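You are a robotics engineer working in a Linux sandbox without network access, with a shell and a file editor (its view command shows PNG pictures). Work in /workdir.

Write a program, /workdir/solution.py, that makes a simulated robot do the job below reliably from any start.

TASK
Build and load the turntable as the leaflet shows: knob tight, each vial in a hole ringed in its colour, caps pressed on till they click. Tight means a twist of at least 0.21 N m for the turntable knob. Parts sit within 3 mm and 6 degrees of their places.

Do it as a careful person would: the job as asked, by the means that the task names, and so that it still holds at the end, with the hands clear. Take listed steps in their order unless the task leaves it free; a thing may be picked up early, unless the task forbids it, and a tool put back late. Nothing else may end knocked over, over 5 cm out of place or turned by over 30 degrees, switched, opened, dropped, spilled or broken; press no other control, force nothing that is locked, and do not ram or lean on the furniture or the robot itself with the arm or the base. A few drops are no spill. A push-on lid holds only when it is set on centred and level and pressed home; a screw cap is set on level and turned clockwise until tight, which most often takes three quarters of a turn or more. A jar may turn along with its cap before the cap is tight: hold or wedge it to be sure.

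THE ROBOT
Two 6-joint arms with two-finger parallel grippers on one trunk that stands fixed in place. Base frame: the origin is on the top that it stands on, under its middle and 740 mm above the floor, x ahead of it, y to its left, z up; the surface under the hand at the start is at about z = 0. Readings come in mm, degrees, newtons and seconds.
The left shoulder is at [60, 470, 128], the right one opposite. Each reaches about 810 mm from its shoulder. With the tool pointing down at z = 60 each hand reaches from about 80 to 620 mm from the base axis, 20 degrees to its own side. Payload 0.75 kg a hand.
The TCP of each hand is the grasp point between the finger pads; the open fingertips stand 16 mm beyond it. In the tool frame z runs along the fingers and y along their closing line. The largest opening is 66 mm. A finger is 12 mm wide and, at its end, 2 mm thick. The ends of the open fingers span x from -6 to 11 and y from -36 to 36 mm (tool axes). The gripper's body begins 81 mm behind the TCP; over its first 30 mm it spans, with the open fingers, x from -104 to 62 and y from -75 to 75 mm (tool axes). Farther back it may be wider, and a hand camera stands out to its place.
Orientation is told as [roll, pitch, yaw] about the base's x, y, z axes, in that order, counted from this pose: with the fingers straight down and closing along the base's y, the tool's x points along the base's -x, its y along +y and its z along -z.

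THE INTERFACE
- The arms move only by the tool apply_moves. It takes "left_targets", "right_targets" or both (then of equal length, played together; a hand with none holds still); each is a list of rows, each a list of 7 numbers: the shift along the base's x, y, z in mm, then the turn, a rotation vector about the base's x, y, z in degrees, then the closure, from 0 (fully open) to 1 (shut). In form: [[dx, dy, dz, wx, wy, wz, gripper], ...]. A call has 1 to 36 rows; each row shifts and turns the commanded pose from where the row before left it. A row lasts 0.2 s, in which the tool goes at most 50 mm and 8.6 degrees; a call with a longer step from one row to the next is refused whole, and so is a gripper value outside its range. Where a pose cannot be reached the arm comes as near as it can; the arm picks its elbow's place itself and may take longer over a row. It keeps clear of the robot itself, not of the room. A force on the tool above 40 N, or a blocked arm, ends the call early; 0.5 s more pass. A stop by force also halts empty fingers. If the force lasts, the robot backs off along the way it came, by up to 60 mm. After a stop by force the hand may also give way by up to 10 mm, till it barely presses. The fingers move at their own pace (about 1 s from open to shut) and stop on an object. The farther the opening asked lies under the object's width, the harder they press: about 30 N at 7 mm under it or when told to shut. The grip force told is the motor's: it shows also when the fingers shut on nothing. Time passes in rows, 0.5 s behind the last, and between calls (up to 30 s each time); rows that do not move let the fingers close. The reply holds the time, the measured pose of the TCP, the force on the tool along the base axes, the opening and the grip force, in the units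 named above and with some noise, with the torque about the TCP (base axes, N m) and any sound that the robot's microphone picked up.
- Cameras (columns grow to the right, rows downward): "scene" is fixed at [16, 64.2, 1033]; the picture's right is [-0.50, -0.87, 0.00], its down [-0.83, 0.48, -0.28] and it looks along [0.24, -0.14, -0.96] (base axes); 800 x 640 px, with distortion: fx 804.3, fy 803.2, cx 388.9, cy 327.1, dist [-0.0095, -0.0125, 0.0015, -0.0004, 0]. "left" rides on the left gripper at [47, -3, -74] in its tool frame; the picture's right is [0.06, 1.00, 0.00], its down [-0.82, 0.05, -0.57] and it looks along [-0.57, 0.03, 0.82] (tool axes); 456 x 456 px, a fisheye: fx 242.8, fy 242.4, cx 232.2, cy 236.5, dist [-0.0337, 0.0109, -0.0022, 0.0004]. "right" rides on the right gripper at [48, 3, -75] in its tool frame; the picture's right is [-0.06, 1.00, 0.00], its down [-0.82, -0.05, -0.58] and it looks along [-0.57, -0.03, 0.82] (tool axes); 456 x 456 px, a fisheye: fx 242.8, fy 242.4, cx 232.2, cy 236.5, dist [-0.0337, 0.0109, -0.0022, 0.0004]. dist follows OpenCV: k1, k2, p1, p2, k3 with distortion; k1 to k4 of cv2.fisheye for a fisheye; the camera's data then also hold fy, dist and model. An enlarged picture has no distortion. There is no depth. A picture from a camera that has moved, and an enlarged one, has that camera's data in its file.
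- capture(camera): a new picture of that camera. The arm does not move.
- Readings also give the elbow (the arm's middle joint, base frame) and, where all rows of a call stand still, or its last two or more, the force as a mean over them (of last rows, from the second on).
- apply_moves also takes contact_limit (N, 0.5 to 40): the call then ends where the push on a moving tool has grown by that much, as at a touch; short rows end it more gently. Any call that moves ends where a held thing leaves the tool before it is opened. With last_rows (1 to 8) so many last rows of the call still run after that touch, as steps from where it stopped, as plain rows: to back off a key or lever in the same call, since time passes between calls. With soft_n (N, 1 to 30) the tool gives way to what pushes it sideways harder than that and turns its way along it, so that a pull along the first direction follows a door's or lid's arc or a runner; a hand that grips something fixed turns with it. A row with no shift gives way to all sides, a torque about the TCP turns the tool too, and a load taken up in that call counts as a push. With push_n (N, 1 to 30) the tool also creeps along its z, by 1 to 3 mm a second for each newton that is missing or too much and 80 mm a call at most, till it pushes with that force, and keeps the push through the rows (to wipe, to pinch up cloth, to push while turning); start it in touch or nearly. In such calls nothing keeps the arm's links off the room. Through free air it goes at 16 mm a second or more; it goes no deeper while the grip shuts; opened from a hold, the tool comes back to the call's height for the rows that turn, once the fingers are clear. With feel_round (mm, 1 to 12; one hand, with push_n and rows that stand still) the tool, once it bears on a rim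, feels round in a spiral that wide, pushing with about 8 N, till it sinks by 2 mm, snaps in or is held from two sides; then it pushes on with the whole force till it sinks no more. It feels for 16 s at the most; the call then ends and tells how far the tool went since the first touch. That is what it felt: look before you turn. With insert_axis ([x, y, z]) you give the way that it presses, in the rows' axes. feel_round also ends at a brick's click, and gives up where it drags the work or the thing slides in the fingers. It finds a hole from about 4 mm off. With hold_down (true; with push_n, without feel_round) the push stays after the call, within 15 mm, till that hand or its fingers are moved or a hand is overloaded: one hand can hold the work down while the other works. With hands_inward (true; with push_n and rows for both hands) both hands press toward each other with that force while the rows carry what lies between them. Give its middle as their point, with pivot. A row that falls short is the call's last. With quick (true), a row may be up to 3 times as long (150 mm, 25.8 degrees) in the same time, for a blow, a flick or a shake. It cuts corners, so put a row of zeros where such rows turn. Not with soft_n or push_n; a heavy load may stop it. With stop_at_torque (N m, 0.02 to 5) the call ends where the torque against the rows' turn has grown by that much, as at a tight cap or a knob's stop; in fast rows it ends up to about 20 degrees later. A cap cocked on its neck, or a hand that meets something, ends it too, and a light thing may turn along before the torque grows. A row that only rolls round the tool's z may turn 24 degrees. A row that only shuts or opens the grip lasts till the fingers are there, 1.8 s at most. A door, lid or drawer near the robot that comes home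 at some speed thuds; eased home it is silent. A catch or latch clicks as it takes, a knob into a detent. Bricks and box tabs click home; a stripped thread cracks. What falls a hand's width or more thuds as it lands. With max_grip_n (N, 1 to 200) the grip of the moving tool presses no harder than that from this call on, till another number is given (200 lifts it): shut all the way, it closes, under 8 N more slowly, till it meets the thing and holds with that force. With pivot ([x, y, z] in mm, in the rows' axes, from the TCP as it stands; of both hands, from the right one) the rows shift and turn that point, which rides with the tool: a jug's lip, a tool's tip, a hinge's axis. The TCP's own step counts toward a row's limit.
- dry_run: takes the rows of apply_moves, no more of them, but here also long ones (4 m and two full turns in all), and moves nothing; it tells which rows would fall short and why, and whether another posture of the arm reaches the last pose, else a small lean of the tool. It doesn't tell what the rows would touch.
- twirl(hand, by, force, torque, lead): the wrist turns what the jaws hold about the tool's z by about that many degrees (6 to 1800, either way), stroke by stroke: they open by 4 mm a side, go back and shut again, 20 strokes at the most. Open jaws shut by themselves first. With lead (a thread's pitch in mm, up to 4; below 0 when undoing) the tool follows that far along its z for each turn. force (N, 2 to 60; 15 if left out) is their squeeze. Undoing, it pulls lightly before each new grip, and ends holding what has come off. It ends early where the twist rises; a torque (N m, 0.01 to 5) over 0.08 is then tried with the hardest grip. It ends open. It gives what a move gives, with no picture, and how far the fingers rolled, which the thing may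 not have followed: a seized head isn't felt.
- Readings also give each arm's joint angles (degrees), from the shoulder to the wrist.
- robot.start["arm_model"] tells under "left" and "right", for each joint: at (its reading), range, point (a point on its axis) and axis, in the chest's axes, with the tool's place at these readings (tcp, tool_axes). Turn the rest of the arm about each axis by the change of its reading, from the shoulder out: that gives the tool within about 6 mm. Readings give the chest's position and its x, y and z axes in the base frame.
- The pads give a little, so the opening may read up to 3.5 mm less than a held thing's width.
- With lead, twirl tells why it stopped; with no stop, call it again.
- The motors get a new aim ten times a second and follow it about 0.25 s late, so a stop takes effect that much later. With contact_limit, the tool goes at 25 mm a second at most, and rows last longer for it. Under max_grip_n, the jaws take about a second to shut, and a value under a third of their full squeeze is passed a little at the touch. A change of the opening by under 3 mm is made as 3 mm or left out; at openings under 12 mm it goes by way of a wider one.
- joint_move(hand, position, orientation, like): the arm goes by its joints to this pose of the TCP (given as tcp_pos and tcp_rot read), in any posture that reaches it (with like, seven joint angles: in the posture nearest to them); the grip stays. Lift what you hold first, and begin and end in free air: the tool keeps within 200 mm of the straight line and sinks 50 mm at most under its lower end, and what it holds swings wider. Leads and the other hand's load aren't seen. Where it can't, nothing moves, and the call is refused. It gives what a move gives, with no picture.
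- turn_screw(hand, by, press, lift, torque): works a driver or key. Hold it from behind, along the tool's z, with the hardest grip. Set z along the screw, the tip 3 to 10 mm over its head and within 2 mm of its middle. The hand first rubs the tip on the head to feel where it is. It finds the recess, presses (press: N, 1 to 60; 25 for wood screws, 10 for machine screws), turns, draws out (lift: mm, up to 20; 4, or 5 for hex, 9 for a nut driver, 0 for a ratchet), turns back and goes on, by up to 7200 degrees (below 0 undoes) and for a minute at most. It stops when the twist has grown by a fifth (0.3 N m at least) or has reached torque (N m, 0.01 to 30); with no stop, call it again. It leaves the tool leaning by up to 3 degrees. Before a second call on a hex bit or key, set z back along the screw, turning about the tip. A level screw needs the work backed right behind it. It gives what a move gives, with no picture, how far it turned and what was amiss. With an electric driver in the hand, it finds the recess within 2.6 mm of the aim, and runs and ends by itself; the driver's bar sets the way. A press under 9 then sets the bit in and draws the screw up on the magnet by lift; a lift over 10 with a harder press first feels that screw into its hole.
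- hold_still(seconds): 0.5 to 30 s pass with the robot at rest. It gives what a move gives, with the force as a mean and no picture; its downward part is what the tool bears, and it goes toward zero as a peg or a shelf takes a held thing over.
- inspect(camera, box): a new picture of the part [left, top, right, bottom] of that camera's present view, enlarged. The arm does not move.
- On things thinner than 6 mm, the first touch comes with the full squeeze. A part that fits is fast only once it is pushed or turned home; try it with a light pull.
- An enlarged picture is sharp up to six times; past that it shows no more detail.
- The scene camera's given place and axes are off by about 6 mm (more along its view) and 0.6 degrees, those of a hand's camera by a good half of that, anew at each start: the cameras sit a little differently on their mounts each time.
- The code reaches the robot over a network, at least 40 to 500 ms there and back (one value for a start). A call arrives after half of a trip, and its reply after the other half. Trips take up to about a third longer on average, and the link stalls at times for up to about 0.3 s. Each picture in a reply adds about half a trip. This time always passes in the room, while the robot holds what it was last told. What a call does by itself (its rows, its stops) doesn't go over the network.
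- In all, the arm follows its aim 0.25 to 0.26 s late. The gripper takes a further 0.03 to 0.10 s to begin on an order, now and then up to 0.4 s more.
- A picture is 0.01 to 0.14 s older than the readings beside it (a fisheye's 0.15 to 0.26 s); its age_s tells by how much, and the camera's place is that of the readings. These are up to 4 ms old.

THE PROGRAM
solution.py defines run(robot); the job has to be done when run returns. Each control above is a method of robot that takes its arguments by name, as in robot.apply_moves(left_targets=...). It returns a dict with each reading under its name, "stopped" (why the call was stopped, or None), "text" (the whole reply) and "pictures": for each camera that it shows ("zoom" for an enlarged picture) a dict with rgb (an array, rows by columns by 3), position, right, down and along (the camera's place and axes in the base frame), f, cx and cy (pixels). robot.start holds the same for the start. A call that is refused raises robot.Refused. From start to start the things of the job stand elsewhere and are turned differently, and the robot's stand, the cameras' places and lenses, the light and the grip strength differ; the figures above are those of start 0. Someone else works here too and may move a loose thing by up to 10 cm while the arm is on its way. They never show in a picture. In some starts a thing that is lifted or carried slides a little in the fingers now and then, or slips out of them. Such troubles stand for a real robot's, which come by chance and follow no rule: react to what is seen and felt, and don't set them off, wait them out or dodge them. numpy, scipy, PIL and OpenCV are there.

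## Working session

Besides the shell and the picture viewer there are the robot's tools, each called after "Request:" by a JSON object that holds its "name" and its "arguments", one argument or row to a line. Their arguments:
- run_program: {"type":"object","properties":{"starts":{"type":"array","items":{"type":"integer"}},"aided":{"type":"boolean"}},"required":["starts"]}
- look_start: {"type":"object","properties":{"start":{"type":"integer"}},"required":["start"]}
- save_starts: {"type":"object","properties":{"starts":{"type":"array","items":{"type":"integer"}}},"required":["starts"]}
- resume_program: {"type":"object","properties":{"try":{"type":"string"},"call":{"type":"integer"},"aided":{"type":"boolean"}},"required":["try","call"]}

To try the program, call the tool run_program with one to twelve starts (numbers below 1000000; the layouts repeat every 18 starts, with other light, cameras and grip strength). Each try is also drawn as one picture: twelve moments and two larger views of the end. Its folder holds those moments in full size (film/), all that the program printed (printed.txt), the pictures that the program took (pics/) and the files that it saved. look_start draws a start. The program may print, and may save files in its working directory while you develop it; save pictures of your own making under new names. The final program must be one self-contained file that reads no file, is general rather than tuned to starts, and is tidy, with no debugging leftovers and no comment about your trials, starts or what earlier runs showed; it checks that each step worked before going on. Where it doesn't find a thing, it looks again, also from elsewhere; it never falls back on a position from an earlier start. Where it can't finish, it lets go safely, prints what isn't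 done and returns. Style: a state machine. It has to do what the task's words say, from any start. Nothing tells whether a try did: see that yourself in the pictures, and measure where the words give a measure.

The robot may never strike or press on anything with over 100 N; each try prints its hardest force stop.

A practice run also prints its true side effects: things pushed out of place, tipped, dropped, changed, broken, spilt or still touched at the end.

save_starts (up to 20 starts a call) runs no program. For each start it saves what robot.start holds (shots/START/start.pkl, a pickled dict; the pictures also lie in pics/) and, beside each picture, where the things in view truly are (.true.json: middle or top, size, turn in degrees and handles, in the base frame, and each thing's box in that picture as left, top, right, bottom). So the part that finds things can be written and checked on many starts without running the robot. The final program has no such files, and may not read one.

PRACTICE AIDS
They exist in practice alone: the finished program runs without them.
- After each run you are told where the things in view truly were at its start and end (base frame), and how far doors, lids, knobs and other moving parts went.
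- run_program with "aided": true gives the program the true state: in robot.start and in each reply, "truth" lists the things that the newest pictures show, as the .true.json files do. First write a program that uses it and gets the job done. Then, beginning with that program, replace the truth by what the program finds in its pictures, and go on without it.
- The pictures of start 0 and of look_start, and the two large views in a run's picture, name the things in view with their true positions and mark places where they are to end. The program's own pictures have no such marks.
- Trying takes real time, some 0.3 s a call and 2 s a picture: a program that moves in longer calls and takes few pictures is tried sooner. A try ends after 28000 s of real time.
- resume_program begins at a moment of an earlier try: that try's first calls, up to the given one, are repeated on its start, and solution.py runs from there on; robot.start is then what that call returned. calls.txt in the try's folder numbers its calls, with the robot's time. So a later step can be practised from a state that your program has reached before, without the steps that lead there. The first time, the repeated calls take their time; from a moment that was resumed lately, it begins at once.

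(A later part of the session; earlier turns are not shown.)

Request:
{"name": "run_program", "arguments": {
  "starts": [73,74,75,76,77,78,79,80,81,82]
}}

```text
start 73: the program ran to its end; ended at 1339 s after 625 calls; force stops 0; side effects: none; picture: runs/045_start73/film.png
truly, at the start (base frame, mm): turntable base middle [347.0, -35.0, 35.0], turned -91.0 degrees; brass spacer middle [338.0, 389.0, 8.0], turned 104.0 degrees; brass spacer middle [149.0, 102.0, 8.0], turned -97.0 degrees; brass spacer middle [87.0, 181.0, 8.0], turned -164.0 degrees; hole plate middle [406.0, 209.0, 9.0], turned -94.0 degrees; blue banded vial middle [395.0, 89.0, 23.0], turned -93.0 degrees; orange banded vial middle [164.0, -362.0, 23.0], turned -57.0 degrees; green banded vial middle [474.0, -109.0, 23.0], turned 95.0 degrees; orange banded vial middle [102.0, -71.0, 23.0], turned -141.0 degrees; green banded vial middle [190.0, -128.0, 23.0], turned 161.0 degrees; blue banded vial middle [281.0, -187.0, 23.0], turned 153.0 degrees; turntable knob middle [247.0, 176.0, 8.0], turned -122.0 degrees; snap cap middle [493.0, -215.0, 6.0], turned 155.0 degrees; snap cap middle [462.0, -51.0, 6.0], turned -152.0 degrees; snap cap middle [315.0, -260.0, 6.0], turned 60.0 degrees; snap cap middle [170.0, -68.0, 6.0], turned -163.0 degrees
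truly, at the end (base frame, mm): turntable base middle [346.0, -35.0, 35.0], turned -90.0 degrees; hole plate middle [346.0, -34.0, 49.0], turned -90.0 degrees; blue banded vial middle [389.0, 9.0, 47.0], turned -93.0 degrees; orange banded vial middle [390.0, -78.0, 47.0], turned -59.0 degrees; green banded vial middle [347.0, -96.0, 47.0], turned 107.0 degrees; orange banded vial middle [303.0, -78.0, 47.0], turned -158.0 degrees; green banded vial middle [408.0, -34.0, 47.0], turned 102.0 degrees; blue banded vial middle [285.0, -34.0, 47.0], turned 150.0 degrees; turntable knob middle [346.0, -35.0, 66.0], turned -172.0 degrees; snap cap middle [390.0, -78.0, 68.0], turned -147.0 degrees; snap cap middle [303.0, -78.0, 68.0], turned 102.0 degrees; snap cap middle [347.0, -96.0, 67.0], turned 119.0 degrees; snap cap middle [285.0, -34.0, 68.0], turned -179.0 degrees; snap cap middle [389.0, 9.0, 67.0], turned -159.0 degrees; snap cap middle [408.0, -34.0, 67.0], turned -58.0 degrees; gas inlet tube middle [371.0, 470.0, 54.0], turned -90.0 degrees
The turntable is built and loaded.
calls 625 real 655

start 74: the program ran to its end; ended at 4843 s after 2035 calls; force stops 0; side effects: none; picture: runs/045_start74/film.png
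truly, at the start (base frame, mm): turntable base middle [328.0, -25.0, 35.0], turned -4.0 degrees; brass spacer middle [232.0, -155.0, 8.0], turned -70.0 degrees; brass spacer middle [166.0, 45.0, 8.0], turned 168.0 degrees; brass spacer middle [178.0, 270.0, 8.0], turned 179.0 degrees; hole plate middle [337.0, 268.0, 9.0], turned -29.0 degrees; blue banded vial middle [162.0, -86.0, 23.0], turned -87.0 degrees; orange banded vial middle [316.0, -174.0, 23.0], turned -176.0 degrees; green banded vial middle [315.0, -344.0, 23.0], turned 90.0 degrees; orange banded vial middle [162.0, -374.0, 23.0], turned -179.0 degrees; green banded vial middle [631.0, -226.0, 23.0], turned -54.0 degrees; blue banded vial middle [173.0, -231.0, 23.0], turned 45.0 degrees; turntable knob middle [104.0, 134.0, 8.0], turned -85.0 degrees; snap cap middle [194.0, -34.0, 6.0], turned -3.0 degrees; snap cap middle [315.0, -302.0, 6.0], turned -5.0 degrees; snap cap middle [424.0, -143.0, 6.0], turned -19.0 degrees; snap cap middle [113.0, -229.0, 6.0], turned -59.0 degrees
truly, at the end (base frame, mm): turntable base middle [394.0, -10.0, 35.0], turned -13.0 degrees; hole plate middle [394.0, -10.0, 49.0], turned -13.0 degrees; blue banded vial middle [162.0, -86.0, 23.0], turned -87.0 degrees; orange banded vial middle [316.0, -174.0, 23.0], turned -176.0 degrees; green banded vial middle [315.0, -344.0, 23.0], turned 90.0 degrees; orange banded vial middle [162.0, -374.0, 23.0], turned -179.0 degrees; green banded vial middle [631.0, -226.0, 23.0], turned -54.0 degrees; blue banded vial middle [173.0, -231.0, 23.0], turned 45.0 degrees; turntable knob middle [124.0, 126.0, 8.0], turned -75.0 degrees; snap cap middle [194.0, -34.0, 6.0], turned -3.0 degrees; snap cap middle [315.0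, -302.0, 6.0], turned -5.0 degrees; snap cap middle [424.0, -143.0, 6.0], turned -19.0 degrees; snap cap middle [113.0, -229.0, 6.0], turned -59.0 degrees; snap cap middle [464.0, -399.0, 6.0], turned -61.0 degrees; snap cap middle [233.0, -237.0, 6.0], turned 9.0 degrees; rubber septum middle [319.0, 470.0, 35.0], turned -90.0 degrees
Not done: knob, vial in hole 1, vial in hole 2, vial in hole 3, vial in hole 4, vial in hole 5, vial in hole 6, cap in hole 1, cap in hole 2, cap in hole 3, cap in hole 4, cap in hole 5, cap in hole 6
calls 2035 real 3338

start 75: the program ran to its end; ended at 1256 s after 662 calls; force stops 0; side effects: none; picture: runs/045_start75/film.png
truly, at the start (base frame, mm): turntable base middle [281.0, -23.0, 35.0], turned -88.0 degrees; brass spacer middle [222.0, 181.0, 8.0], turned -58.0 degrees; brass spacer middle [-13.0, 128.0, 8.0], turned 43.0 degrees; brass spacer middle [269.0, 99.0, 8.0], turned 136.0 degrees; hole plate middle [352.0, 225.0, 9.0], turned 7.0 degrees; blue banded vial middle [233.0, -186.0, 23.0], turned 134.0 degrees; orange banded vial middle [154.0, 149.0, 23.0], turned -12.0 degrees; green banded vial middle [93.0, -155.0, 23.0], turned -8.0 degrees; orange banded vial middle [366.0, -326.0, 23.0], turned 25.0 degrees; green banded vial middle [418.0, -90.0, 23.0], turned -116.0 degrees; blue banded vial middle [142.0, -138.0, 23.0], turned 133.0 degrees; turntable knob middle [95.0, 284.0, 8.0], turned 117.0 degrees; snap cap middle [544.0, -183.0, 6.0], turned 23.0 degrees; snap cap middle [416.0, 14.0, 6.0], turned -166.0 degrees; snap cap middle [312.0, -321.0, 6.0], turned 160.0 degrees; snap cap middle [50.0, -104.0, 6.0], turned 61.0 degrees
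truly, at the end (base frame, mm): turntable base middle [218.0, 14.0, 35.0], turned -93.0 degrees; hole plate middle [218.0, 14.0, 49.0], turned -93.0 degrees; blue banded vial middle [264.0, 55.0, 47.0], turned 147.0 degrees; orange banded vial middle [172.0, -27.0, 47.0], turned -12.0 degrees; green banded vial middle [216.0, -48.0, 47.0], turned -3.0 degrees; orange banded vial middle [260.0, -32.0, 47.0], turned 23.0 degrees; green banded vial middle [280.0, 10.0, 47.0], turned -134.0 degrees; blue banded vial middle [156.0, 18.0, 47.0], turned 129.0 degrees; turntable knob middle [218.0, 14.0, 66.0], turned 107.0 degrees; snap cap middle [280.0, 10.0, 67.0], turned 80.0 degrees; snap cap middle [216.0, -48.0, 67.0], turned -135.0 degrees; snap cap middle [260.0, -32.0, 67.0], turned 160.0 degrees; snap cap middle [172.0, -27.0, 67.0], turned 80.0 degrees; snap cap middle [156.0, 18.0, 67.0], turned -110.0 degrees; snap cap middle [264.0, 55.0, 67.0], turned -87.0 degrees; gas inlet tube middle [321.0, 520.0, 54.0], turned -90.0 degrees
fetch: the hand did not get down to the spacer
The turntable is built and loaded.
calls 662 real 633

start 76: the program ran to its end; ended at 1352 s after 666 calls; force stops 0; side effects: none; picture: runs/045_start76/film.png
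truly, at the start (base frame, mm): turntable base middle [330.0, -90.0, 35.0], turned -79.0 degrees; brass spacer middle [78.0, -45.0, 8.0], turned 17.0 degrees; brass spacer middle [135.0, -212.0, 8.0], turned 44.0 degrees; brass spacer middle [93.0, 71.0, 8.0], turned -23.0 degrees; hole plate middle [374.0, 106.0, 9.0], turned -89.0 degrees; blue banded vial middle [474.0, -95.0, 23.0], turned 58.0 degrees; orange banded vial middle [589.0, -287.0, 23.0], turned 160.0 degrees; green banded vial middle [291.0, -231.0, 23.0], turned -145.0 degrees; orange banded vial middle [539.0, -276.0, 23.0], turned 164.0 degrees; green banded vial middle [130.0, -110.0, 23.0], turned -5.0 degrees; blue banded vial middle [318.0, -305.0, 23.0], turned 87.0 degrees; turntable knob middle [217.0, 228.0, 8.0], turned -29.0 degrees; snap cap middle [476.0, -49.0, 6.0], turned 106.0 degrees; snap cap middle [276.0, -475.0, 6.0], turned 153.0 degrees; snap cap middle [175.0, -263.0, 6.0], turned -133.0 degrees; snap cap middle [131.0, -306.0, 6.0], turned -155.0 degrees
truly, at the end (base frame, mm): turntable base middle [298.0, -47.0, 35.0], turned -87.0 degrees; hole plate middle [298.0, -47.0, 49.0], turned -87.0 degrees; blue banded vial middle [236.0, -49.0, 47.0], turned 80.0 degrees; orange banded vial middle [345.0, -88.0, 47.0], turned -77.0 degrees; green banded vial middle [361.0, -43.0, 47.0], turned -162.0 degrees; orange banded vial middle [257.0, -93.0, 47.0], turned 153.0 degrees; green banded vial middle [302.0, -109.0, 47.0], turned 0.0 degrees; blue banded vial middle [339.0, 0.0, 47.0], turned 121.0 degrees; turntable knob middle [298.0, -47.0, 66.0], turned -69.0 degrees; snap cap middle [236.0, -49.0, 67.0], turned 125.0 degrees; snap cap middle [339.0, 0.0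, 67.0], turned -142.0 degrees; snap cap middle [257.0, -93.0, 67.0], turned -130.0 degrees; snap cap middle [345.0, -88.0, 67.0], turned -166.0 degrees; snap cap middle [361.0, -43.0, 68.0], turned 110.0 degrees; snap cap middle [302.0, -108.0, 68.0], turned 140.0 degrees; electrode holder middle [345.0, 480.0, 17.0], turned -90.0 degrees
The turntable is built and loaded.
calls 666 real 676

start 77: the program ran to its end; ended at 1381 s after 655 calls; force stops 0; side effects: none; picture: runs/045_start77/film.png
truly, at the start (base frame, mm): turntable base middle [343.0, -62.0, 35.0], turned 7.0 degrees; brass spacer middle [206.0, 338.0, 8.0], turned 145.0 degrees; brass spacer middle [454.0, 77.0, 8.0], turned 65.0 degrees; brass spacer middle [254.0, 252.0, 8.0], turned -116.0 degrees; hole plate middle [397.0, 245.0, 9.0], turned -172.0 degrees; blue banded vial middle [355.0, -395.0, 23.0], turned -44.0 degrees; orange banded vial middle [575.0, -161.0, 23.0], turned -58.0 degrees; green banded vial middle [535.0, -206.0, 23.0], turned -58.0 degrees; orange banded vial middle [224.0, -338.0, 23.0], turned -97.0 degrees; green banded vial middle [490.0, -154.0, 23.0], turned -125.0 degrees; blue banded vial middle [269.0, -186.0, 23.0], turned -139.0 degrees; turntable knob middle [192.0, 55.0, 8.0], turned 127.0 degrees; snap cap middle [591.0, -238.0, 6.0], turned 84.0 degrees; snap cap middle [463.0, -24.0, 6.0], turned 77.0 degrees; snap cap middle [146.0, -228.0, 6.0], turned 27.0 degrees; snap cap middle [185.0, -46.0, 6.0], turned -29.0 degrees
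truly, at the end (base frame, mm): turntable base middle [343.0, -62.0, 35.0], turned 7.0 degrees; hole plate middle [342.0, -62.0, 49.0], turned 7.0 degrees; blue banded vial middle [293.0, -23.0, 47.0], turned 7.0 degrees; orange banded vial middle [391.0, -99.0, 47.0], turned -128.0 degrees; green banded vial middle [335.0, 1.0, 47.0], turned -10.0 degrees; orange banded vial middle [380.0, -13.0, 47.0], turned -91.0 degrees; green banded vial middle [404.0, -54.0, 47.0], turned -117.0 degrees; blue banded vial middle [350.0, -124.0, 47.0], turned -136.0 degrees; turntable knob middle [343.0, -62.0, 66.0], turned 83.0 degrees; snap cap middle [293.0, -23.0, 67.0], turned 136.0 degrees; snap cap middle [391.0, -99.0, 67.0], turned 9.0 degrees; snap cap middle [335.0, 1.0, 67.0], turned 4.0 degrees; snap cap middle [350.0, -124.0, 67.0], turned -55.0 degrees; snap cap middle [380.0, -13.0, 67.0], turned -118.0 degrees; snap cap middle [404.0, -54.0, 68.0], turned 117.0 degrees; rubber septum middle [319.0, 470.0, 35.0], turned -90.0 degrees
The turntable is built and loaded.
calls 655 real 676

start 78: the program ran to its end; ended at 1152 s after 619 calls; force stops 0; side effects: none; picture: runs/045_start78/film.png
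truly, at the start (base frame, mm): turntable base middle [206.0, -60.0, 35.0], turned -81.0 degrees; brass spacer middle [-34.0, 148.0, 8.0], turned 101.0 degrees; brass spacer middle [55.0, 68.0, 8.0], turned 159.0 degrees; brass spacer middle [159.0, 70.0, 8.0], turned 104.0 degrees; hole plate middle [287.0, 191.0, 9.0], turned -90.0 degrees; blue banded vial middle [347.0, -113.0, 23.0], turned -148.0 degrees; orange banded vial middle [192.0, -286.0, 23.0], turned 94.0 degrees; green banded vial middle [418.0, -348.0, 23.0], turned 89.0 degrees; orange banded vial middle [147.0, -308.0, 23.0], turned -5.0 degrees; green banded vial middle [132.0, -362.0, 23.0], turned 36.0 degrees; blue banded vial middle [469.0, -244.0, 23.0], turned 10.0 degrees; turntable knob middle [276.0, 365.0, 8.0], turned 143.0 degrees; snap cap middle [106.0, 117.0, 6.0], turned -23.0 degrees; snap cap middle [332.0, -417.0, 6.0], turned -34.0 degrees; snap cap middle [-17.0, -149.0, 6.0], turned -35.0 degrees; snap cap middle [73.0, -172.0, 6.0], turned -1.0 degrees
truly, at the end (base frame, mm): turntable base middle [206.0, -59.0, 35.0], turned -81.0 degrees; hole plate middle [206.0, -60.0, 49.0], turned -81.0 degrees; blue banded vial middle [145.0, -70.0, 47.0], turned -124.0 degrees; orange banded vial middle [169.0, -111.0, 47.0], turned 120.0 degrees; green banded vial middle [267.0, -51.0, 47.0], turned 114.0 degrees; orange banded vial middle [256.0, -96.0, 47.0], turned 7.0 degrees; green banded vial middle [216.0, -121.0, 47.0], turned 45.0 degrees; blue banded vial middle [242.0, -11.0, 47.0], turned 82.0 degrees; turntable knob middle [206.0, -59.0, 66.0], turned 72.0 degrees; snap cap middle [256.0, -96.0, 67.0], turned -40.0 degrees; snap cap middle [242.0, -11.0,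 68.0], turned 21.0 degrees; snap cap middle [267.0, -51.0, 67.0], turned -86.0 degrees; snap cap middle [145.0, -70.0, 67.0], turned -5.0 degrees; snap cap middle [216.0, -121.0, 67.0], turned 49.0 degrees; snap cap middle [169.0, -111.0, 67.0], turned -178.0 degrees; gas inlet tube middle [271.0, 470.0, 54.0], turned -90.0 degrees
The turntable is built and loaded.
calls 619 real 609

start 79: the program ran to its end; ended at 1168 s after 641 calls; force stops 0; side effects: none; picture: runs/045_start79/film.png
truly, at the start (base frame, mm): turntable base middle [272.0, -77.0, 35.0], turned -97.0 degrees; brass spacer middle [145.0, -89.0, 8.0], turned -69.0 degrees; brass spacer middle [400.0, 5.0, 8.0], turned 17.0 degrees; brass spacer middle [220.0, 54.0, 8.0], turned -113.0 degrees; hole plate middle [346.0, 261.0, 9.0], turned -3.0 degrees; blue banded vial middle [244.0, -419.0, 23.0], turned 33.0 degrees; orange banded vial middle [410.0, -64.0, 23.0], turned 107.0 degrees; green banded vial middle [117.0, -217.0, 23.0], turned -95.0 degrees; orange banded vial middle [285.0, -210.0, 23.0], turned -83.0 degrees; green banded vial middle [74.0, -311.0, 23.0], turned 132.0 degrees; blue banded vial middle [211.0, -353.0, 23.0], turned 166.0 degrees; turntable knob middle [144.0, 239.0, 8.0], turned 87.0 degrees; snap cap middle [80.0, 45.0, 6.0], turned -168.0 degrees; snap cap middle [182.0, -225.0, 6.0], turned 121.0 degrees; snap cap middle [185.0, -441.0, 6.0], turned -65.0 degrees; snap cap middle [467.0, -315.0, 6.0], turned -29.0 degrees
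truly, at the end (base frame, mm): turntable base middle [273.0, -81.0, 35.0], turned -103.0 degrees; hole plate middle [272.0, -81.0, 49.0], turned -103.0 degrees; blue banded vial middle [325.0, -48.0, 47.0], turned 79.0 degrees; orange banded vial middle [305.0, -134.0, 47.0], turned 109.0 degrees; green banded vial middle [258.0, -142.0, 47.0], turned -107.0 degrees; orange banded vial middle [220.0, -114.0, 47.0], turned -127.0 degrees; green banded vial middle [333.0, -95.0, 47.0], turned 46.0 degrees; blue banded vial middle [212.0, -67.0, 47.0], turned -162.0 degrees; turntable knob middle [273.0, -81.0, 66.0], turned 57.0 degrees; snap cap middle [332.0, -95.0, 68.0], turned -167.0 degrees; snap cap middle [212.0, -67.0, 67.0], turned 139.0 degrees; snap cap middle [325.0, -48.0, 67.0], turned -18.0 degrees; snap cap middle [305.0, -134.0, 67.0], turned 19.0 degrees; snap cap middle [220.0, -114.0, 67.0], turned 115.0 degrees; snap cap middle [258.0, -142.0, 67.0], turned -66.0 degrees; black indicator electrode middle [321.0, 460.0, 56.0], turned -90.0 degrees
fetch: the cap is not where it was
The turntable is built and loaded.
calls 641 real 605

start 80: the program ran to its end; ended at 1195 s after 671 calls; force stops 0; side effects: none; picture: runs/045_start80/film.png
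truly, at the start (base frame, mm): turntable base middle [350.0, -49.0, 35.0], turned -91.0 degrees; brass spacer middle [301.0, -243.0, 8.0], turned -44.0 degrees; brass spacer middle [388.0, 61.0, 8.0], turned -51.0 degrees; brass spacer middle [411.0, 104.0, 8.0], turned -122.0 degrees; hole plate middle [289.0, 265.0, 9.0], turned -14.0 degrees; blue banded vial middle [487.0, -60.0, 23.0], turned -156.0 degrees; orange banded vial middle [62.0, -310.0, 23.0], turned -57.0 degrees; green banded vial middle [482.0, -203.0, 23.0], turned -92.0 degrees; orange banded vial middle [48.0, -243.0, 23.0], turned 77.0 degrees; green banded vial middle [207.0, -272.0, 23.0], turned -82.0 degrees; blue banded vial middle [215.0, 77.0, 23.0], turned -56.0 degrees; turntable knob middle [130.0, 91.0, 8.0], turned 80.0 degrees; snap cap middle [285.0, -178.0, 6.0], turned -51.0 degrees; snap cap middle [303.0, -423.0, 6.0], turned -87.0 degrees; snap cap middle [112.0, -86.0, 6.0], turned 58.0 degrees; snap cap middle [463.0, 84.0, 6.0], turned -137.0 degrees
truly, at the end (base frame, mm): turntable base middle [350.0, -49.0, 35.0], turned -91.0 degrees; brass spacer middle [339.0, -16.0, 32.0], turned 43.0 degrees; hole plate middle [350.0, -50.0, 49.0], turned -91.0 degrees; blue banded vial middle [395.0, -7.0, 47.0], turned -167.0 degrees; orange banded vial middle [393.0, -94.0, 47.0], turned -81.0 degrees; green banded vial middle [350.0, -112.0, 47.0], turned -32.0 degrees; orange banded vial middle [306.0, -93.0, 47.0], turned 62.0 degrees; green banded vial middle [412.0, -50.0, 47.0], turned -107.0 degrees; blue banded vial middle [288.0, -49.0, 47.0], turned -86.0 degrees; turntable knob middle [350.0, -49.0, 66.0], turned 43.0 degrees; snap cap middle [288.0, -49.0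, 68.0], turned -50.0 degrees; snap cap middle [412.0, -50.0, 67.0], turned -58.0 degrees; snap cap middle [393.0, -94.0, 67.0], turned 53.0 degrees; snap cap middle [350.0, -112.0, 68.0], turned -154.0 degrees; snap cap middle [395.0, -7.0, 67.0], turned 34.0 degrees; snap cap middle [306.0, -93.0, 67.0], turned 117.0 degrees
fetch: the cap is not where it was
The turntable is built and loaded.
calls 671 real 639

start 81: the program ran to its end; ended at 1134 s after 640 calls; force stops 0; side effects: none; picture: runs/045_start81/film.png
truly, at the start (base frame, mm): turntable base middle [310.0, -17.0, 35.0], turned 104.0 degrees; brass spacer middle [114.0, 60.0, 8.0], turned -151.0 degrees; brass spacer middle [121.0, 112.0, 8.0], turned 144.0 degrees; brass spacer middle [118.0, -52.0, 8.0], turned -78.0 degrees; hole plate middle [359.0, 244.0, 9.0], turned 88.0 degrees; blue banded vial middle [475.0, 53.0, 23.0], turned -123.0 degrees; orange banded vial middle [445.0, 108.0, 23.0], turned 168.0 degrees; green banded vial middle [379.0, -424.0, 23.0], turned -108.0 degrees; orange banded vial middle [150.0, -159.0, 23.0], turned 129.0 degrees; green banded vial middle [156.0, -115.0, 23.0], turned 141.0 degrees; blue banded vial middle [311.0, -201.0, 23.0], turned -4.0 degrees; turntable knob middle [231.0, 135.0, 8.0], turned -147.0 degrees; snap cap middle [261.0, -374.0, 6.0], turned -57.0 degrees; snap cap middle [556.0, -245.0, 6.0], turned -51.0 degrees; snap cap middle [318.0, -251.0, 6.0], turned 137.0 degrees; snap cap middle [156.0, -247.0, 6.0], turned -27.0 degrees
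truly, at the end (base frame, mm): turntable base middle [310.0, -17.0, 35.0], turned 104.0 degrees; brass spacer middle [277.0, -25.0, 32.0], turned -147.0 degrees; hole plate middle [311.0, -18.0, 49.0], turned 104.0 degrees; blue banded vial middle [371.0, -3.0, 47.0], turned -136.0 degrees; orange banded vial middle [343.0, 35.0, 47.0], turned 150.0 degrees; green banded vial middle [250.0, -33.0, 47.0], turned -80.0 degrees; orange banded vial middle [258.0, 14.0, 47.0], turned 128.0 degrees; green banded vial middle [296.0, 42.0, 47.0], turned 157.0 degrees; blue banded vial middle [279.0, -71.0, 47.0], turned -4.0 degrees; turntable knob middle [310.0, -17.0, 66.0], turned -166.0 degrees; snap cap middle [250.0, -33.0, 67.0], turned -14.0 degrees; snap cap middle [279.0, -71.0, 67.0], turned -9.0 degrees; snap cap middle [371.0, -3.0, 68.0], turned 163.0 degrees; snap cap middle [296.0, 42.0, 67.0], turned -30.0 degrees; snap cap middle [343.0, 35.0, 67.0], turned -82.0 degrees; snap cap middle [258.0, 14.0, 67.0], turned -72.0 degrees
The turntable is built and loaded.
calls 640 real 598

start 82: the program ran to its end; ended at 1200 s after 625 calls; force stops 0; side effects: none; picture: runs/045_start82/film.png
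truly, at the start (base frame, mm): turntable base middle [350.0, -136.0, 35.0], turned -98.0 degrees; brass spacer middle [217.0, 118.0, 8.0], turned 108.0 degrees; brass spacer middle [83.0, 27.0, 8.0], turned 3.0 degrees; brass spacer middle [271.0, 87.0, 8.0], turned -177.0 degrees; hole plate middle [405.0, 126.0, 9.0], turned -98.0 degrees; blue banded vial middle [579.0, -331.0, 23.0], turned 143.0 degrees; orange banded vial middle [156.0, -157.0, 23.0], turned 78.0 degrees; green banded vial middle [307.0, -400.0, 23.0], turned 154.0 degrees; orange banded vial middle [301.0, -476.0, 23.0], turned -63.0 degrees; green banded vial middle [322.0, -295.0, 23.0], turned -120.0 degrees; blue banded vial middle [491.0, -38.0, 23.0], turned -51.0 degrees; turntable knob middle [246.0, 33.0, 8.0], turned -140.0 degrees; snap cap middle [255.0, -318.0, 6.0], turned -80.0 degrees; snap cap middle [516.0, -403.0, 6.0], turned 93.0 degrees; snap cap middle [207.0, -269.0, 6.0], turned -141.0 degrees; snap cap middle [252.0, -432.0, 6.0], turned -144.0 degrees
truly, at the end (base frame, mm): turntable base middle [350.0, -136.0, 35.0], turned -98.0 degrees; brass spacer middle [384.0, -141.0, 32.0], turned 178.0 degrees; brass spacer middle [344.0, -102.0, 32.0], turned 38.0 degrees; brass spacer middle [334.0, -166.0, 32.0], turned 166.0 degrees; hole plate middle [351.0, -136.0, 49.0], turned -98.0 degrees; blue banded vial middle [400.0, -99.0, 47.0], turned -73.0 degrees; orange banded vial middle [301.0, -174.0, 47.0], turned 69.0 degrees; green banded vial middle [412.0, -145.0, 47.0], turned 161.0 degrees; orange banded vial middle [388.0, -186.0, 47.0], turned -30.0 degrees; green banded vial middle [342.0, -198.0, 47.0], turned -53.0 degrees; blue banded vial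 middle [290.0, -127.0, 47.0], turned -44.0 degrees; turntable knob middle [350.0, -136.0, 66.0], turned 177.0 degrees; snap cap middle [342.0, -198.0, 67.0], turned -73.0 degrees; snap cap middle [412.0, -145.0, 68.0], turned 128.0 degrees; snap cap middle [301.0, -174.0, 67.0], turned -149.0 degrees; snap cap middle [388.0, -186.0, 67.0], turned -117.0 degrees
fetch: the cap is not where it was
The turntable is built and loaded.
calls 625 real 628
```

```bash
cd /workdir/dev; awk '/== hole plate/{c=1} c' ../runs/045_start74/dbg.txt | grep -v 'align\|settle' | cut -c1-140 | head -40; grep -c '== relay' ../runs/045_start74/dbg.txt; grep -B12 -A3 TROUBLE ../runs/045_start75/dbg.txt | cut -c1-140
```

```text
[157] == hole plate left 10.0 0.34 [343.5 266.7   0.0]
[159] turntable [-0.3  0.2 -0.0] [ 0.1  0.2 -0.1] 0.98 146
[161] locate plate [0.1 0.3 0.3] 0.95 259
[165] gripped 29.3 33.2
[168] under 36 36 3 72
[170] hold [-0.1 -0.1  0.0] [ 0.3 -0.5 -0.1] 0.95 173
[178] entry [ 0.5 -1.0 27.6]  [-3.2  3.9 -0.8]
[179] bear 7 [0.9 0.5 0.6]  [-2.3  1.9  4.1] 
[181] state relay
[181] state salvage
[184] examine knob [109.6 133.7   8.0] 0 0.78 92 [109.9 133.2  -0.8] -0.0
[188] gripped 30.0 32.5
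[189] state put_aside
[192] hold [-0.4 -0.0 -0.3] [-0.2  1.3 -0.0] 0.84 70
[194] stood [-0.3 -1.4 -0.1] 0.61
[196] state relay
[196] state salvage
[199] examine knob [129.7 128.6   8.0] 0 0.72 92 [129.8 128.5  -0.2] -0.0
[203] gripped 29.7 32.5
[204] state put_aside
[207] hold [-0.7 -0.0  0.3] [ 0.0  1.2 -0.0] 0.88 69
[209] stood [ 1.1 -0.8  0.1] 0.07
[211] state relay
[211] state salvage
[214] examine knob [131.1 129.2   8.0] 0 0.74 92 [131.1 129.1  -0.1] 0.0
[218] gripped 29.5 33.1
[219] state put_aside
[222] hold [-0.1  0.0  0.2] [0.3 1.1 0.0] 0.94 70
[224] stood [-0.6 -1.2  0.3] 0.16
[226] state relay
[226] state salvage
[229] examine knob [129.4 128.8   8.0] 0 0.7 92 [129.3 129.1  -0.3] 0.0
[233] gripped 29.5 32.6
[234] state put_aside
[237] hold [-0.3  0.1  0.1] [ 0.5  1.6 -0.0] 0.84 68
[239] stood [-1.6  0.0  0.3] 0.34
[241] state relay
[241] state salvage
[244] examine knob [128.4 130.0   8.0] 0 0.76 92 [128.6 129.3  -0.3] -0.0
[248] gripped 29.5 32.6
0
[24] state survey
[27] corner [ 9.3 -1.2  0.0]
[30] corner [-0.3 -1.0  0.0]
[70] found {'spacer': 3, 'plate': 1, 'knob': 1, 'cap': 6, 'blue': 2, 'green': 2, 'orange': 2}
[70] == spacer 1 left 0.0 0.11 [271.0 100.3  -0.0]
[73] turntable [-1.1  1.1  1.2] [-0.1  0.1 -0.3] 0.99 146
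[76] locate spacer [0.3 0.2 1.0] 0.95 88
[78] touch [0.3 1.7 5.4] [-0.2  0.9 -0.8]
[80] touch [ 1.6 -0.2 10.5] [-0.7  2.0 -0.4]
[81] touch [ 2.9 -0.7  9.9] [-0.5  1.3  0.3]
[82] touch [3.3 0.3 9.6] [-1.6  1.0  0.1]
[83] touch [ 4.0 -0.2  8.9] [-0.4  0.2  0.3]
[83] TROUBLE the hand did not get down to the spacer stopped in row 4: TOUCH  
[83] state recover
[85] == spacer 1 left 0.0 0.11 [221.7 180.3  -0.0]
[88] locate spacer [0.2 0.2 0.9] 0.91 88
```

```bash
cd /workdir; ls; wc -l src/*; cat src/f_plan.py
```

```text
bak
dev
mont.py
pics
runs
shots
solution.py
src
start0
v
   143 src/a_head.py
   567 src/b_vision.py
    60 src/c_chain.py
   234 src/d_arm.py
   218 src/e_world.py
   168 src/f_plan.py
   191 src/g_survey.py
   330 src/h_skills.py
   375 src/i_job.py
  2286 total
# ---------------------------------------------------------------- planning

LEANS = np.radians([0, 10, 19, 27, 34, 40, -10, -19])
GRIP_HEIGHT = dict(spacer=10.0, knob=11.0, cap=9.0, plate=12.0, **dict.fromkeys(VIALS, 29.0))
HOVER = 45.0                            # the hand looks at a part from this far above its grasp
LEAVE = 38.0                            # and must be able to rise this far from where it puts one
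BRUSH = 15.0                            # what it costs that the hand may brush past something
OPEN, LOOSE = 16.0, 8.0                 # the fingers' opening beyond a part's width, to take it and to leave it


def tool_axes(yaw, lean):
    return rot_z(yaw) @ rot([0, -lean, 0]) @ DOWN


def grasp(kind, lean):
    """The tool's pose in the frame of the part that it holds."""
    axes = tool_axes(0, lean)
    return Pose(UP * GRIP_HEIGHT[kind] - axes @ [0 if kind == 'knob' else 2.5, 0, 10], axes)


def low_grasp(kind, posture, yaw, lean, height):
    """The tool's pose over the spot of a fallen part, the pads at a height along the part."""
    axes = tool_axes(yaw, lean)
    tool = Pose(resting(kind, posture)(UP * height) - axes @ [2.5, 0, 12], axes)
    return tool.raised(max(0, 1.5 - tool(FINGER)[:, 2].min()))


def turning_grasps(kind, posture):
    """Grasps with which the hand clears the table both before and after a quarter turn of the part."""
    return [low_grasp(kind, posture, yaw * DEG, lean * DEG, GRIP_HEIGHT[kind])
            for yaw, lean in ((0, -40), (0, -35), (180, 50), (180, 55))]


def stance_cost(world, arm, tool, gap, posts, rise, least=1.0):
    """How awkward a tool pose is, with the way up from it; infinite where it will not do."""
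    if not (arm.reaches(tool) and arm.reaches(tool.raised(rise))):
        return np.inf
    room = world.clearance([tool.raised(h) for h in np.linspace(0, rise, 4)], hand_balls(gap), posts).min()
    q, cramp = arm.joints(tool), arm.cramp(tool)
    if room < least or cramp > 9:
        return np.inf
    posture = (q[5] / 2) ** 2 + q[3] ** 2 + (max(0, 35 - q[2] / DEG) / 15) ** 2
    return (max(0, 14 - room) / 4) ** 2 + BRUSH * (room < 1) + posture + 2 * cramp


@dataclass
class Plan:
    """One hand's way to take a part."""
    cost: float
    arm: Arm
    hand: Pose                  # the tool, in the frame of the spot under the part
    width: float                # of the part between the fingers
    posture: int = UPRIGHT      # in which the part is to be put down
    after: Pose = Pose()        # the frame that will then be the spot under it
    play: float = OPEN          # the fingers' opening beyond the width
    least: float = 1.0          # the room that the hand must have; under 0 it may brush past things

    def rate(self, world, spot, posts, rise):
        return stance_cost(world, self.arm, spot @ self.hand, self.width + self.play, posts, rise, self.least)


def best_first(ways):
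    return sorted((plan for plan in ways if np.isfinite(plan.cost)), key=lambda plan: plan.cost)


def spun(index):
    return Pose(R=rot_z(around(24)[index]))


def spins(world, arm, goal, hand, gap, posts, rise):
    """The cost of a grasp at a pose, for each of 24 turns about the upright."""
    return np.array([stance_cost(world, arm, goal @ spun(index) @ hand, gap, posts, rise) for index in range(24)])


def plans(world, arms, part, goal, slot=None):
    """The ways to bring an upright part to a goal with one grasp."""
    kind, width, found = part.kind, 2 * RADIUS[part.kind], []
    posts_here, posts_there = world.posts_round(part), world.posts(slot or part)
    for arm, lean in itertools.product(arms, [0] if slot and kind == 'knob' else LEANS):
        if max(norm((pose.p - arm.chain.shoulder)[:2]) for pose in (part.pose, goal)) > 600 + 200 * abs(lean):
            continue
        hand = grasp(kind, lean)
        take = spins(world, arm, part.pose, hand, width + OPEN, posts_here, HOVER)
        if np.isfinite(take.min()):
            put = spins(world, arm, goal, hand, width + LOOSE, posts_there, LEAVE)
            costs = take + (put if slot and kind == 'plate' else put.min()) + (lean / (20 * DEG)) ** 2
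            found.append(Plan(costs.min(), arm, spun(costs.argmin()) @ hand, width))
    return best_first(found)


def salvage_plans(world, arms, part):
    """The ways to take a fallen or hemmed-in part: to turn it a quarter toward upright, or just to get it clear."""
    kind, posture, width, posts = part.kind, part.posture, 2 * RADIUS[part.kind], world.posts_round(part)
    after = resting(kind, posture) @ resting(kind, posture - 1).inv
    turns = {UPRIGHT: [], LYING: [0, 12] if kind == 'spacer' else [0], INVERTED: range(24)}[posture]
    grasps = [(0, spun(turn) @ hand, width, posture - 1, spun(turn) @ after)
              for turn in turns for hand in turning_grasps(kind, posture)]
    for turn, lean in itertools.product(range(0, 24, 6 if posture == LYING else 1), LEANS):
        hand = low_grasp(kind, posture, around(24)[turn], lean, HEIGHT[kind] / 2)
        by_its_ends = posture == LYING and turn % 12
        grasps.append((7 + (lean / (30 * DEG)) ** 2, hand, HEIGHT[kind] if by_its_ends else width, posture, Pose()))
    ways = [Plan(extra + 4 * (play < OPEN), arm, *details, play, -3.5)
            for arm, play, (extra, *details) in itertools.product(arms, (OPEN, LOOSE), grasps)]
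    for plan in ways:
        plan.cost += plan.rate(world, part.pose, posts, HOVER)
    return best_first(ways)


def stances(world, arms, slot, play=LOOSE, unlike=None):
    """The ways to get the fingers round a part that stands in its place; if need be, crosswise to another way."""
    found, posts, width = [], world.posts(slot), 2 * RADIUS[slot.kind]
    likeness = 20 * np.sin(around(24) - np.arctan2(*unlike.hand.R[1::-1, 1])) ** 2 if unlike else 0
    for arm, lean in itertools.product(arms, [0] if slot.kind == 'knob' else LEANS):
        hand = grasp(slot.kind, lean)
        costs = spins(world, arm, world.seat(slot), hand, width + play, posts, LEAVE)
        costs += likeness + (lean / (20 * DEG)) ** 2
        found.append(Plan(costs.min(), arm, spun(costs.argmin()) @ hand, width, play=play))
    return best_first(found)


def within_reach(arm, tool):
    """The pose itself, or the first one toward the shoulder that the arm reaches."""
    inward = -polar(8, arm.heading(tool.p))
    for _ in range(30):
        if arm.reaches(tool, 0):
            break
        tool = tool.shifted(inward)
    return tool


def route(world, arm, target, balls):
    """The lowest clear way to a tool pose, as a list of joint angles."""
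    start, posts = arm.tool, world.posts()
    ends = world.clearance([start, target], balls, posts)
    best = (-np.inf, None)
    for detour, level in itertools.product((0, 150), (0, 100, 135, 175, 230, 300)):
        corners = [within_reach(arm, tool.raised(max(0, level - tool.p[2]))) for tool in (start, target)]
        middle = [arm.joints(tool) for tool in corners]
        if detour:
            half = arm.pose(np.mean(middle, 0))
            middle.insert(1, arm.joints(half.shifted(-polar(detour, arm.heading(half.p)))))
        path = (arm.line(corners[0])[:-1] + middle + arm.line(target, corners[1])) if level or detour else middle[1:]
        tools = [arm.pose(q) for a, b in zip([arm.q] + path, path)
                 for q in np.linspace(a, b, 2 + int(norm(b - a) / (3 * DEG)))[1:]]
        away = np.array([[norm(tool.p - end.p) for end in (start, target)] for tool in tools])
        needed = np.minimum(22, (ends - 2 + .12 * away).min(1))
        lowest = np.array([(tool(balls[:, :3])[:, 2] - balls[:, 3]).min() for tool in tools])
        spare = np.min([world.clearance(tools, balls, posts) - needed, lowest - np.minimum(25, .2 * away.min(1))])
        if spare >= 0:
            return path
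        best = max(best, (spare, path), key=lambda entry: entry[0])
    return best[1]


def viewpoint(world, arm, point, distance, balls, roll=0.0, lean=0.0, aside=(38.0, 0.0)):
    """A tool pose that shows a point above the fingers, as near the wished roll and lean as can be."""
    posts, options = world.posts(), []
    for turn, tip, further in itertools.product(np.radians(np.arange(-150, 151, 15)), LEANS, (0, 40)):
        cost = ((turn - roll) / (45 * DEG)) ** 2 + ((tip - lean) / (15 * DEG)) ** 2 + further / 30
        options.append((cost, turn, tip, further))
    for _, turn, tip, further in sorted(options):
        axes = tool_axes(arm.heading(point) + turn, tip)
        tool = Pose(point - axes @ [*aside, distance + further], axes)
        if arm.reaches(tool) and arm.cramp(tool) < 1 and world.clearance([tool], balls, posts)[0] > 28:
            return tool
    return None
```

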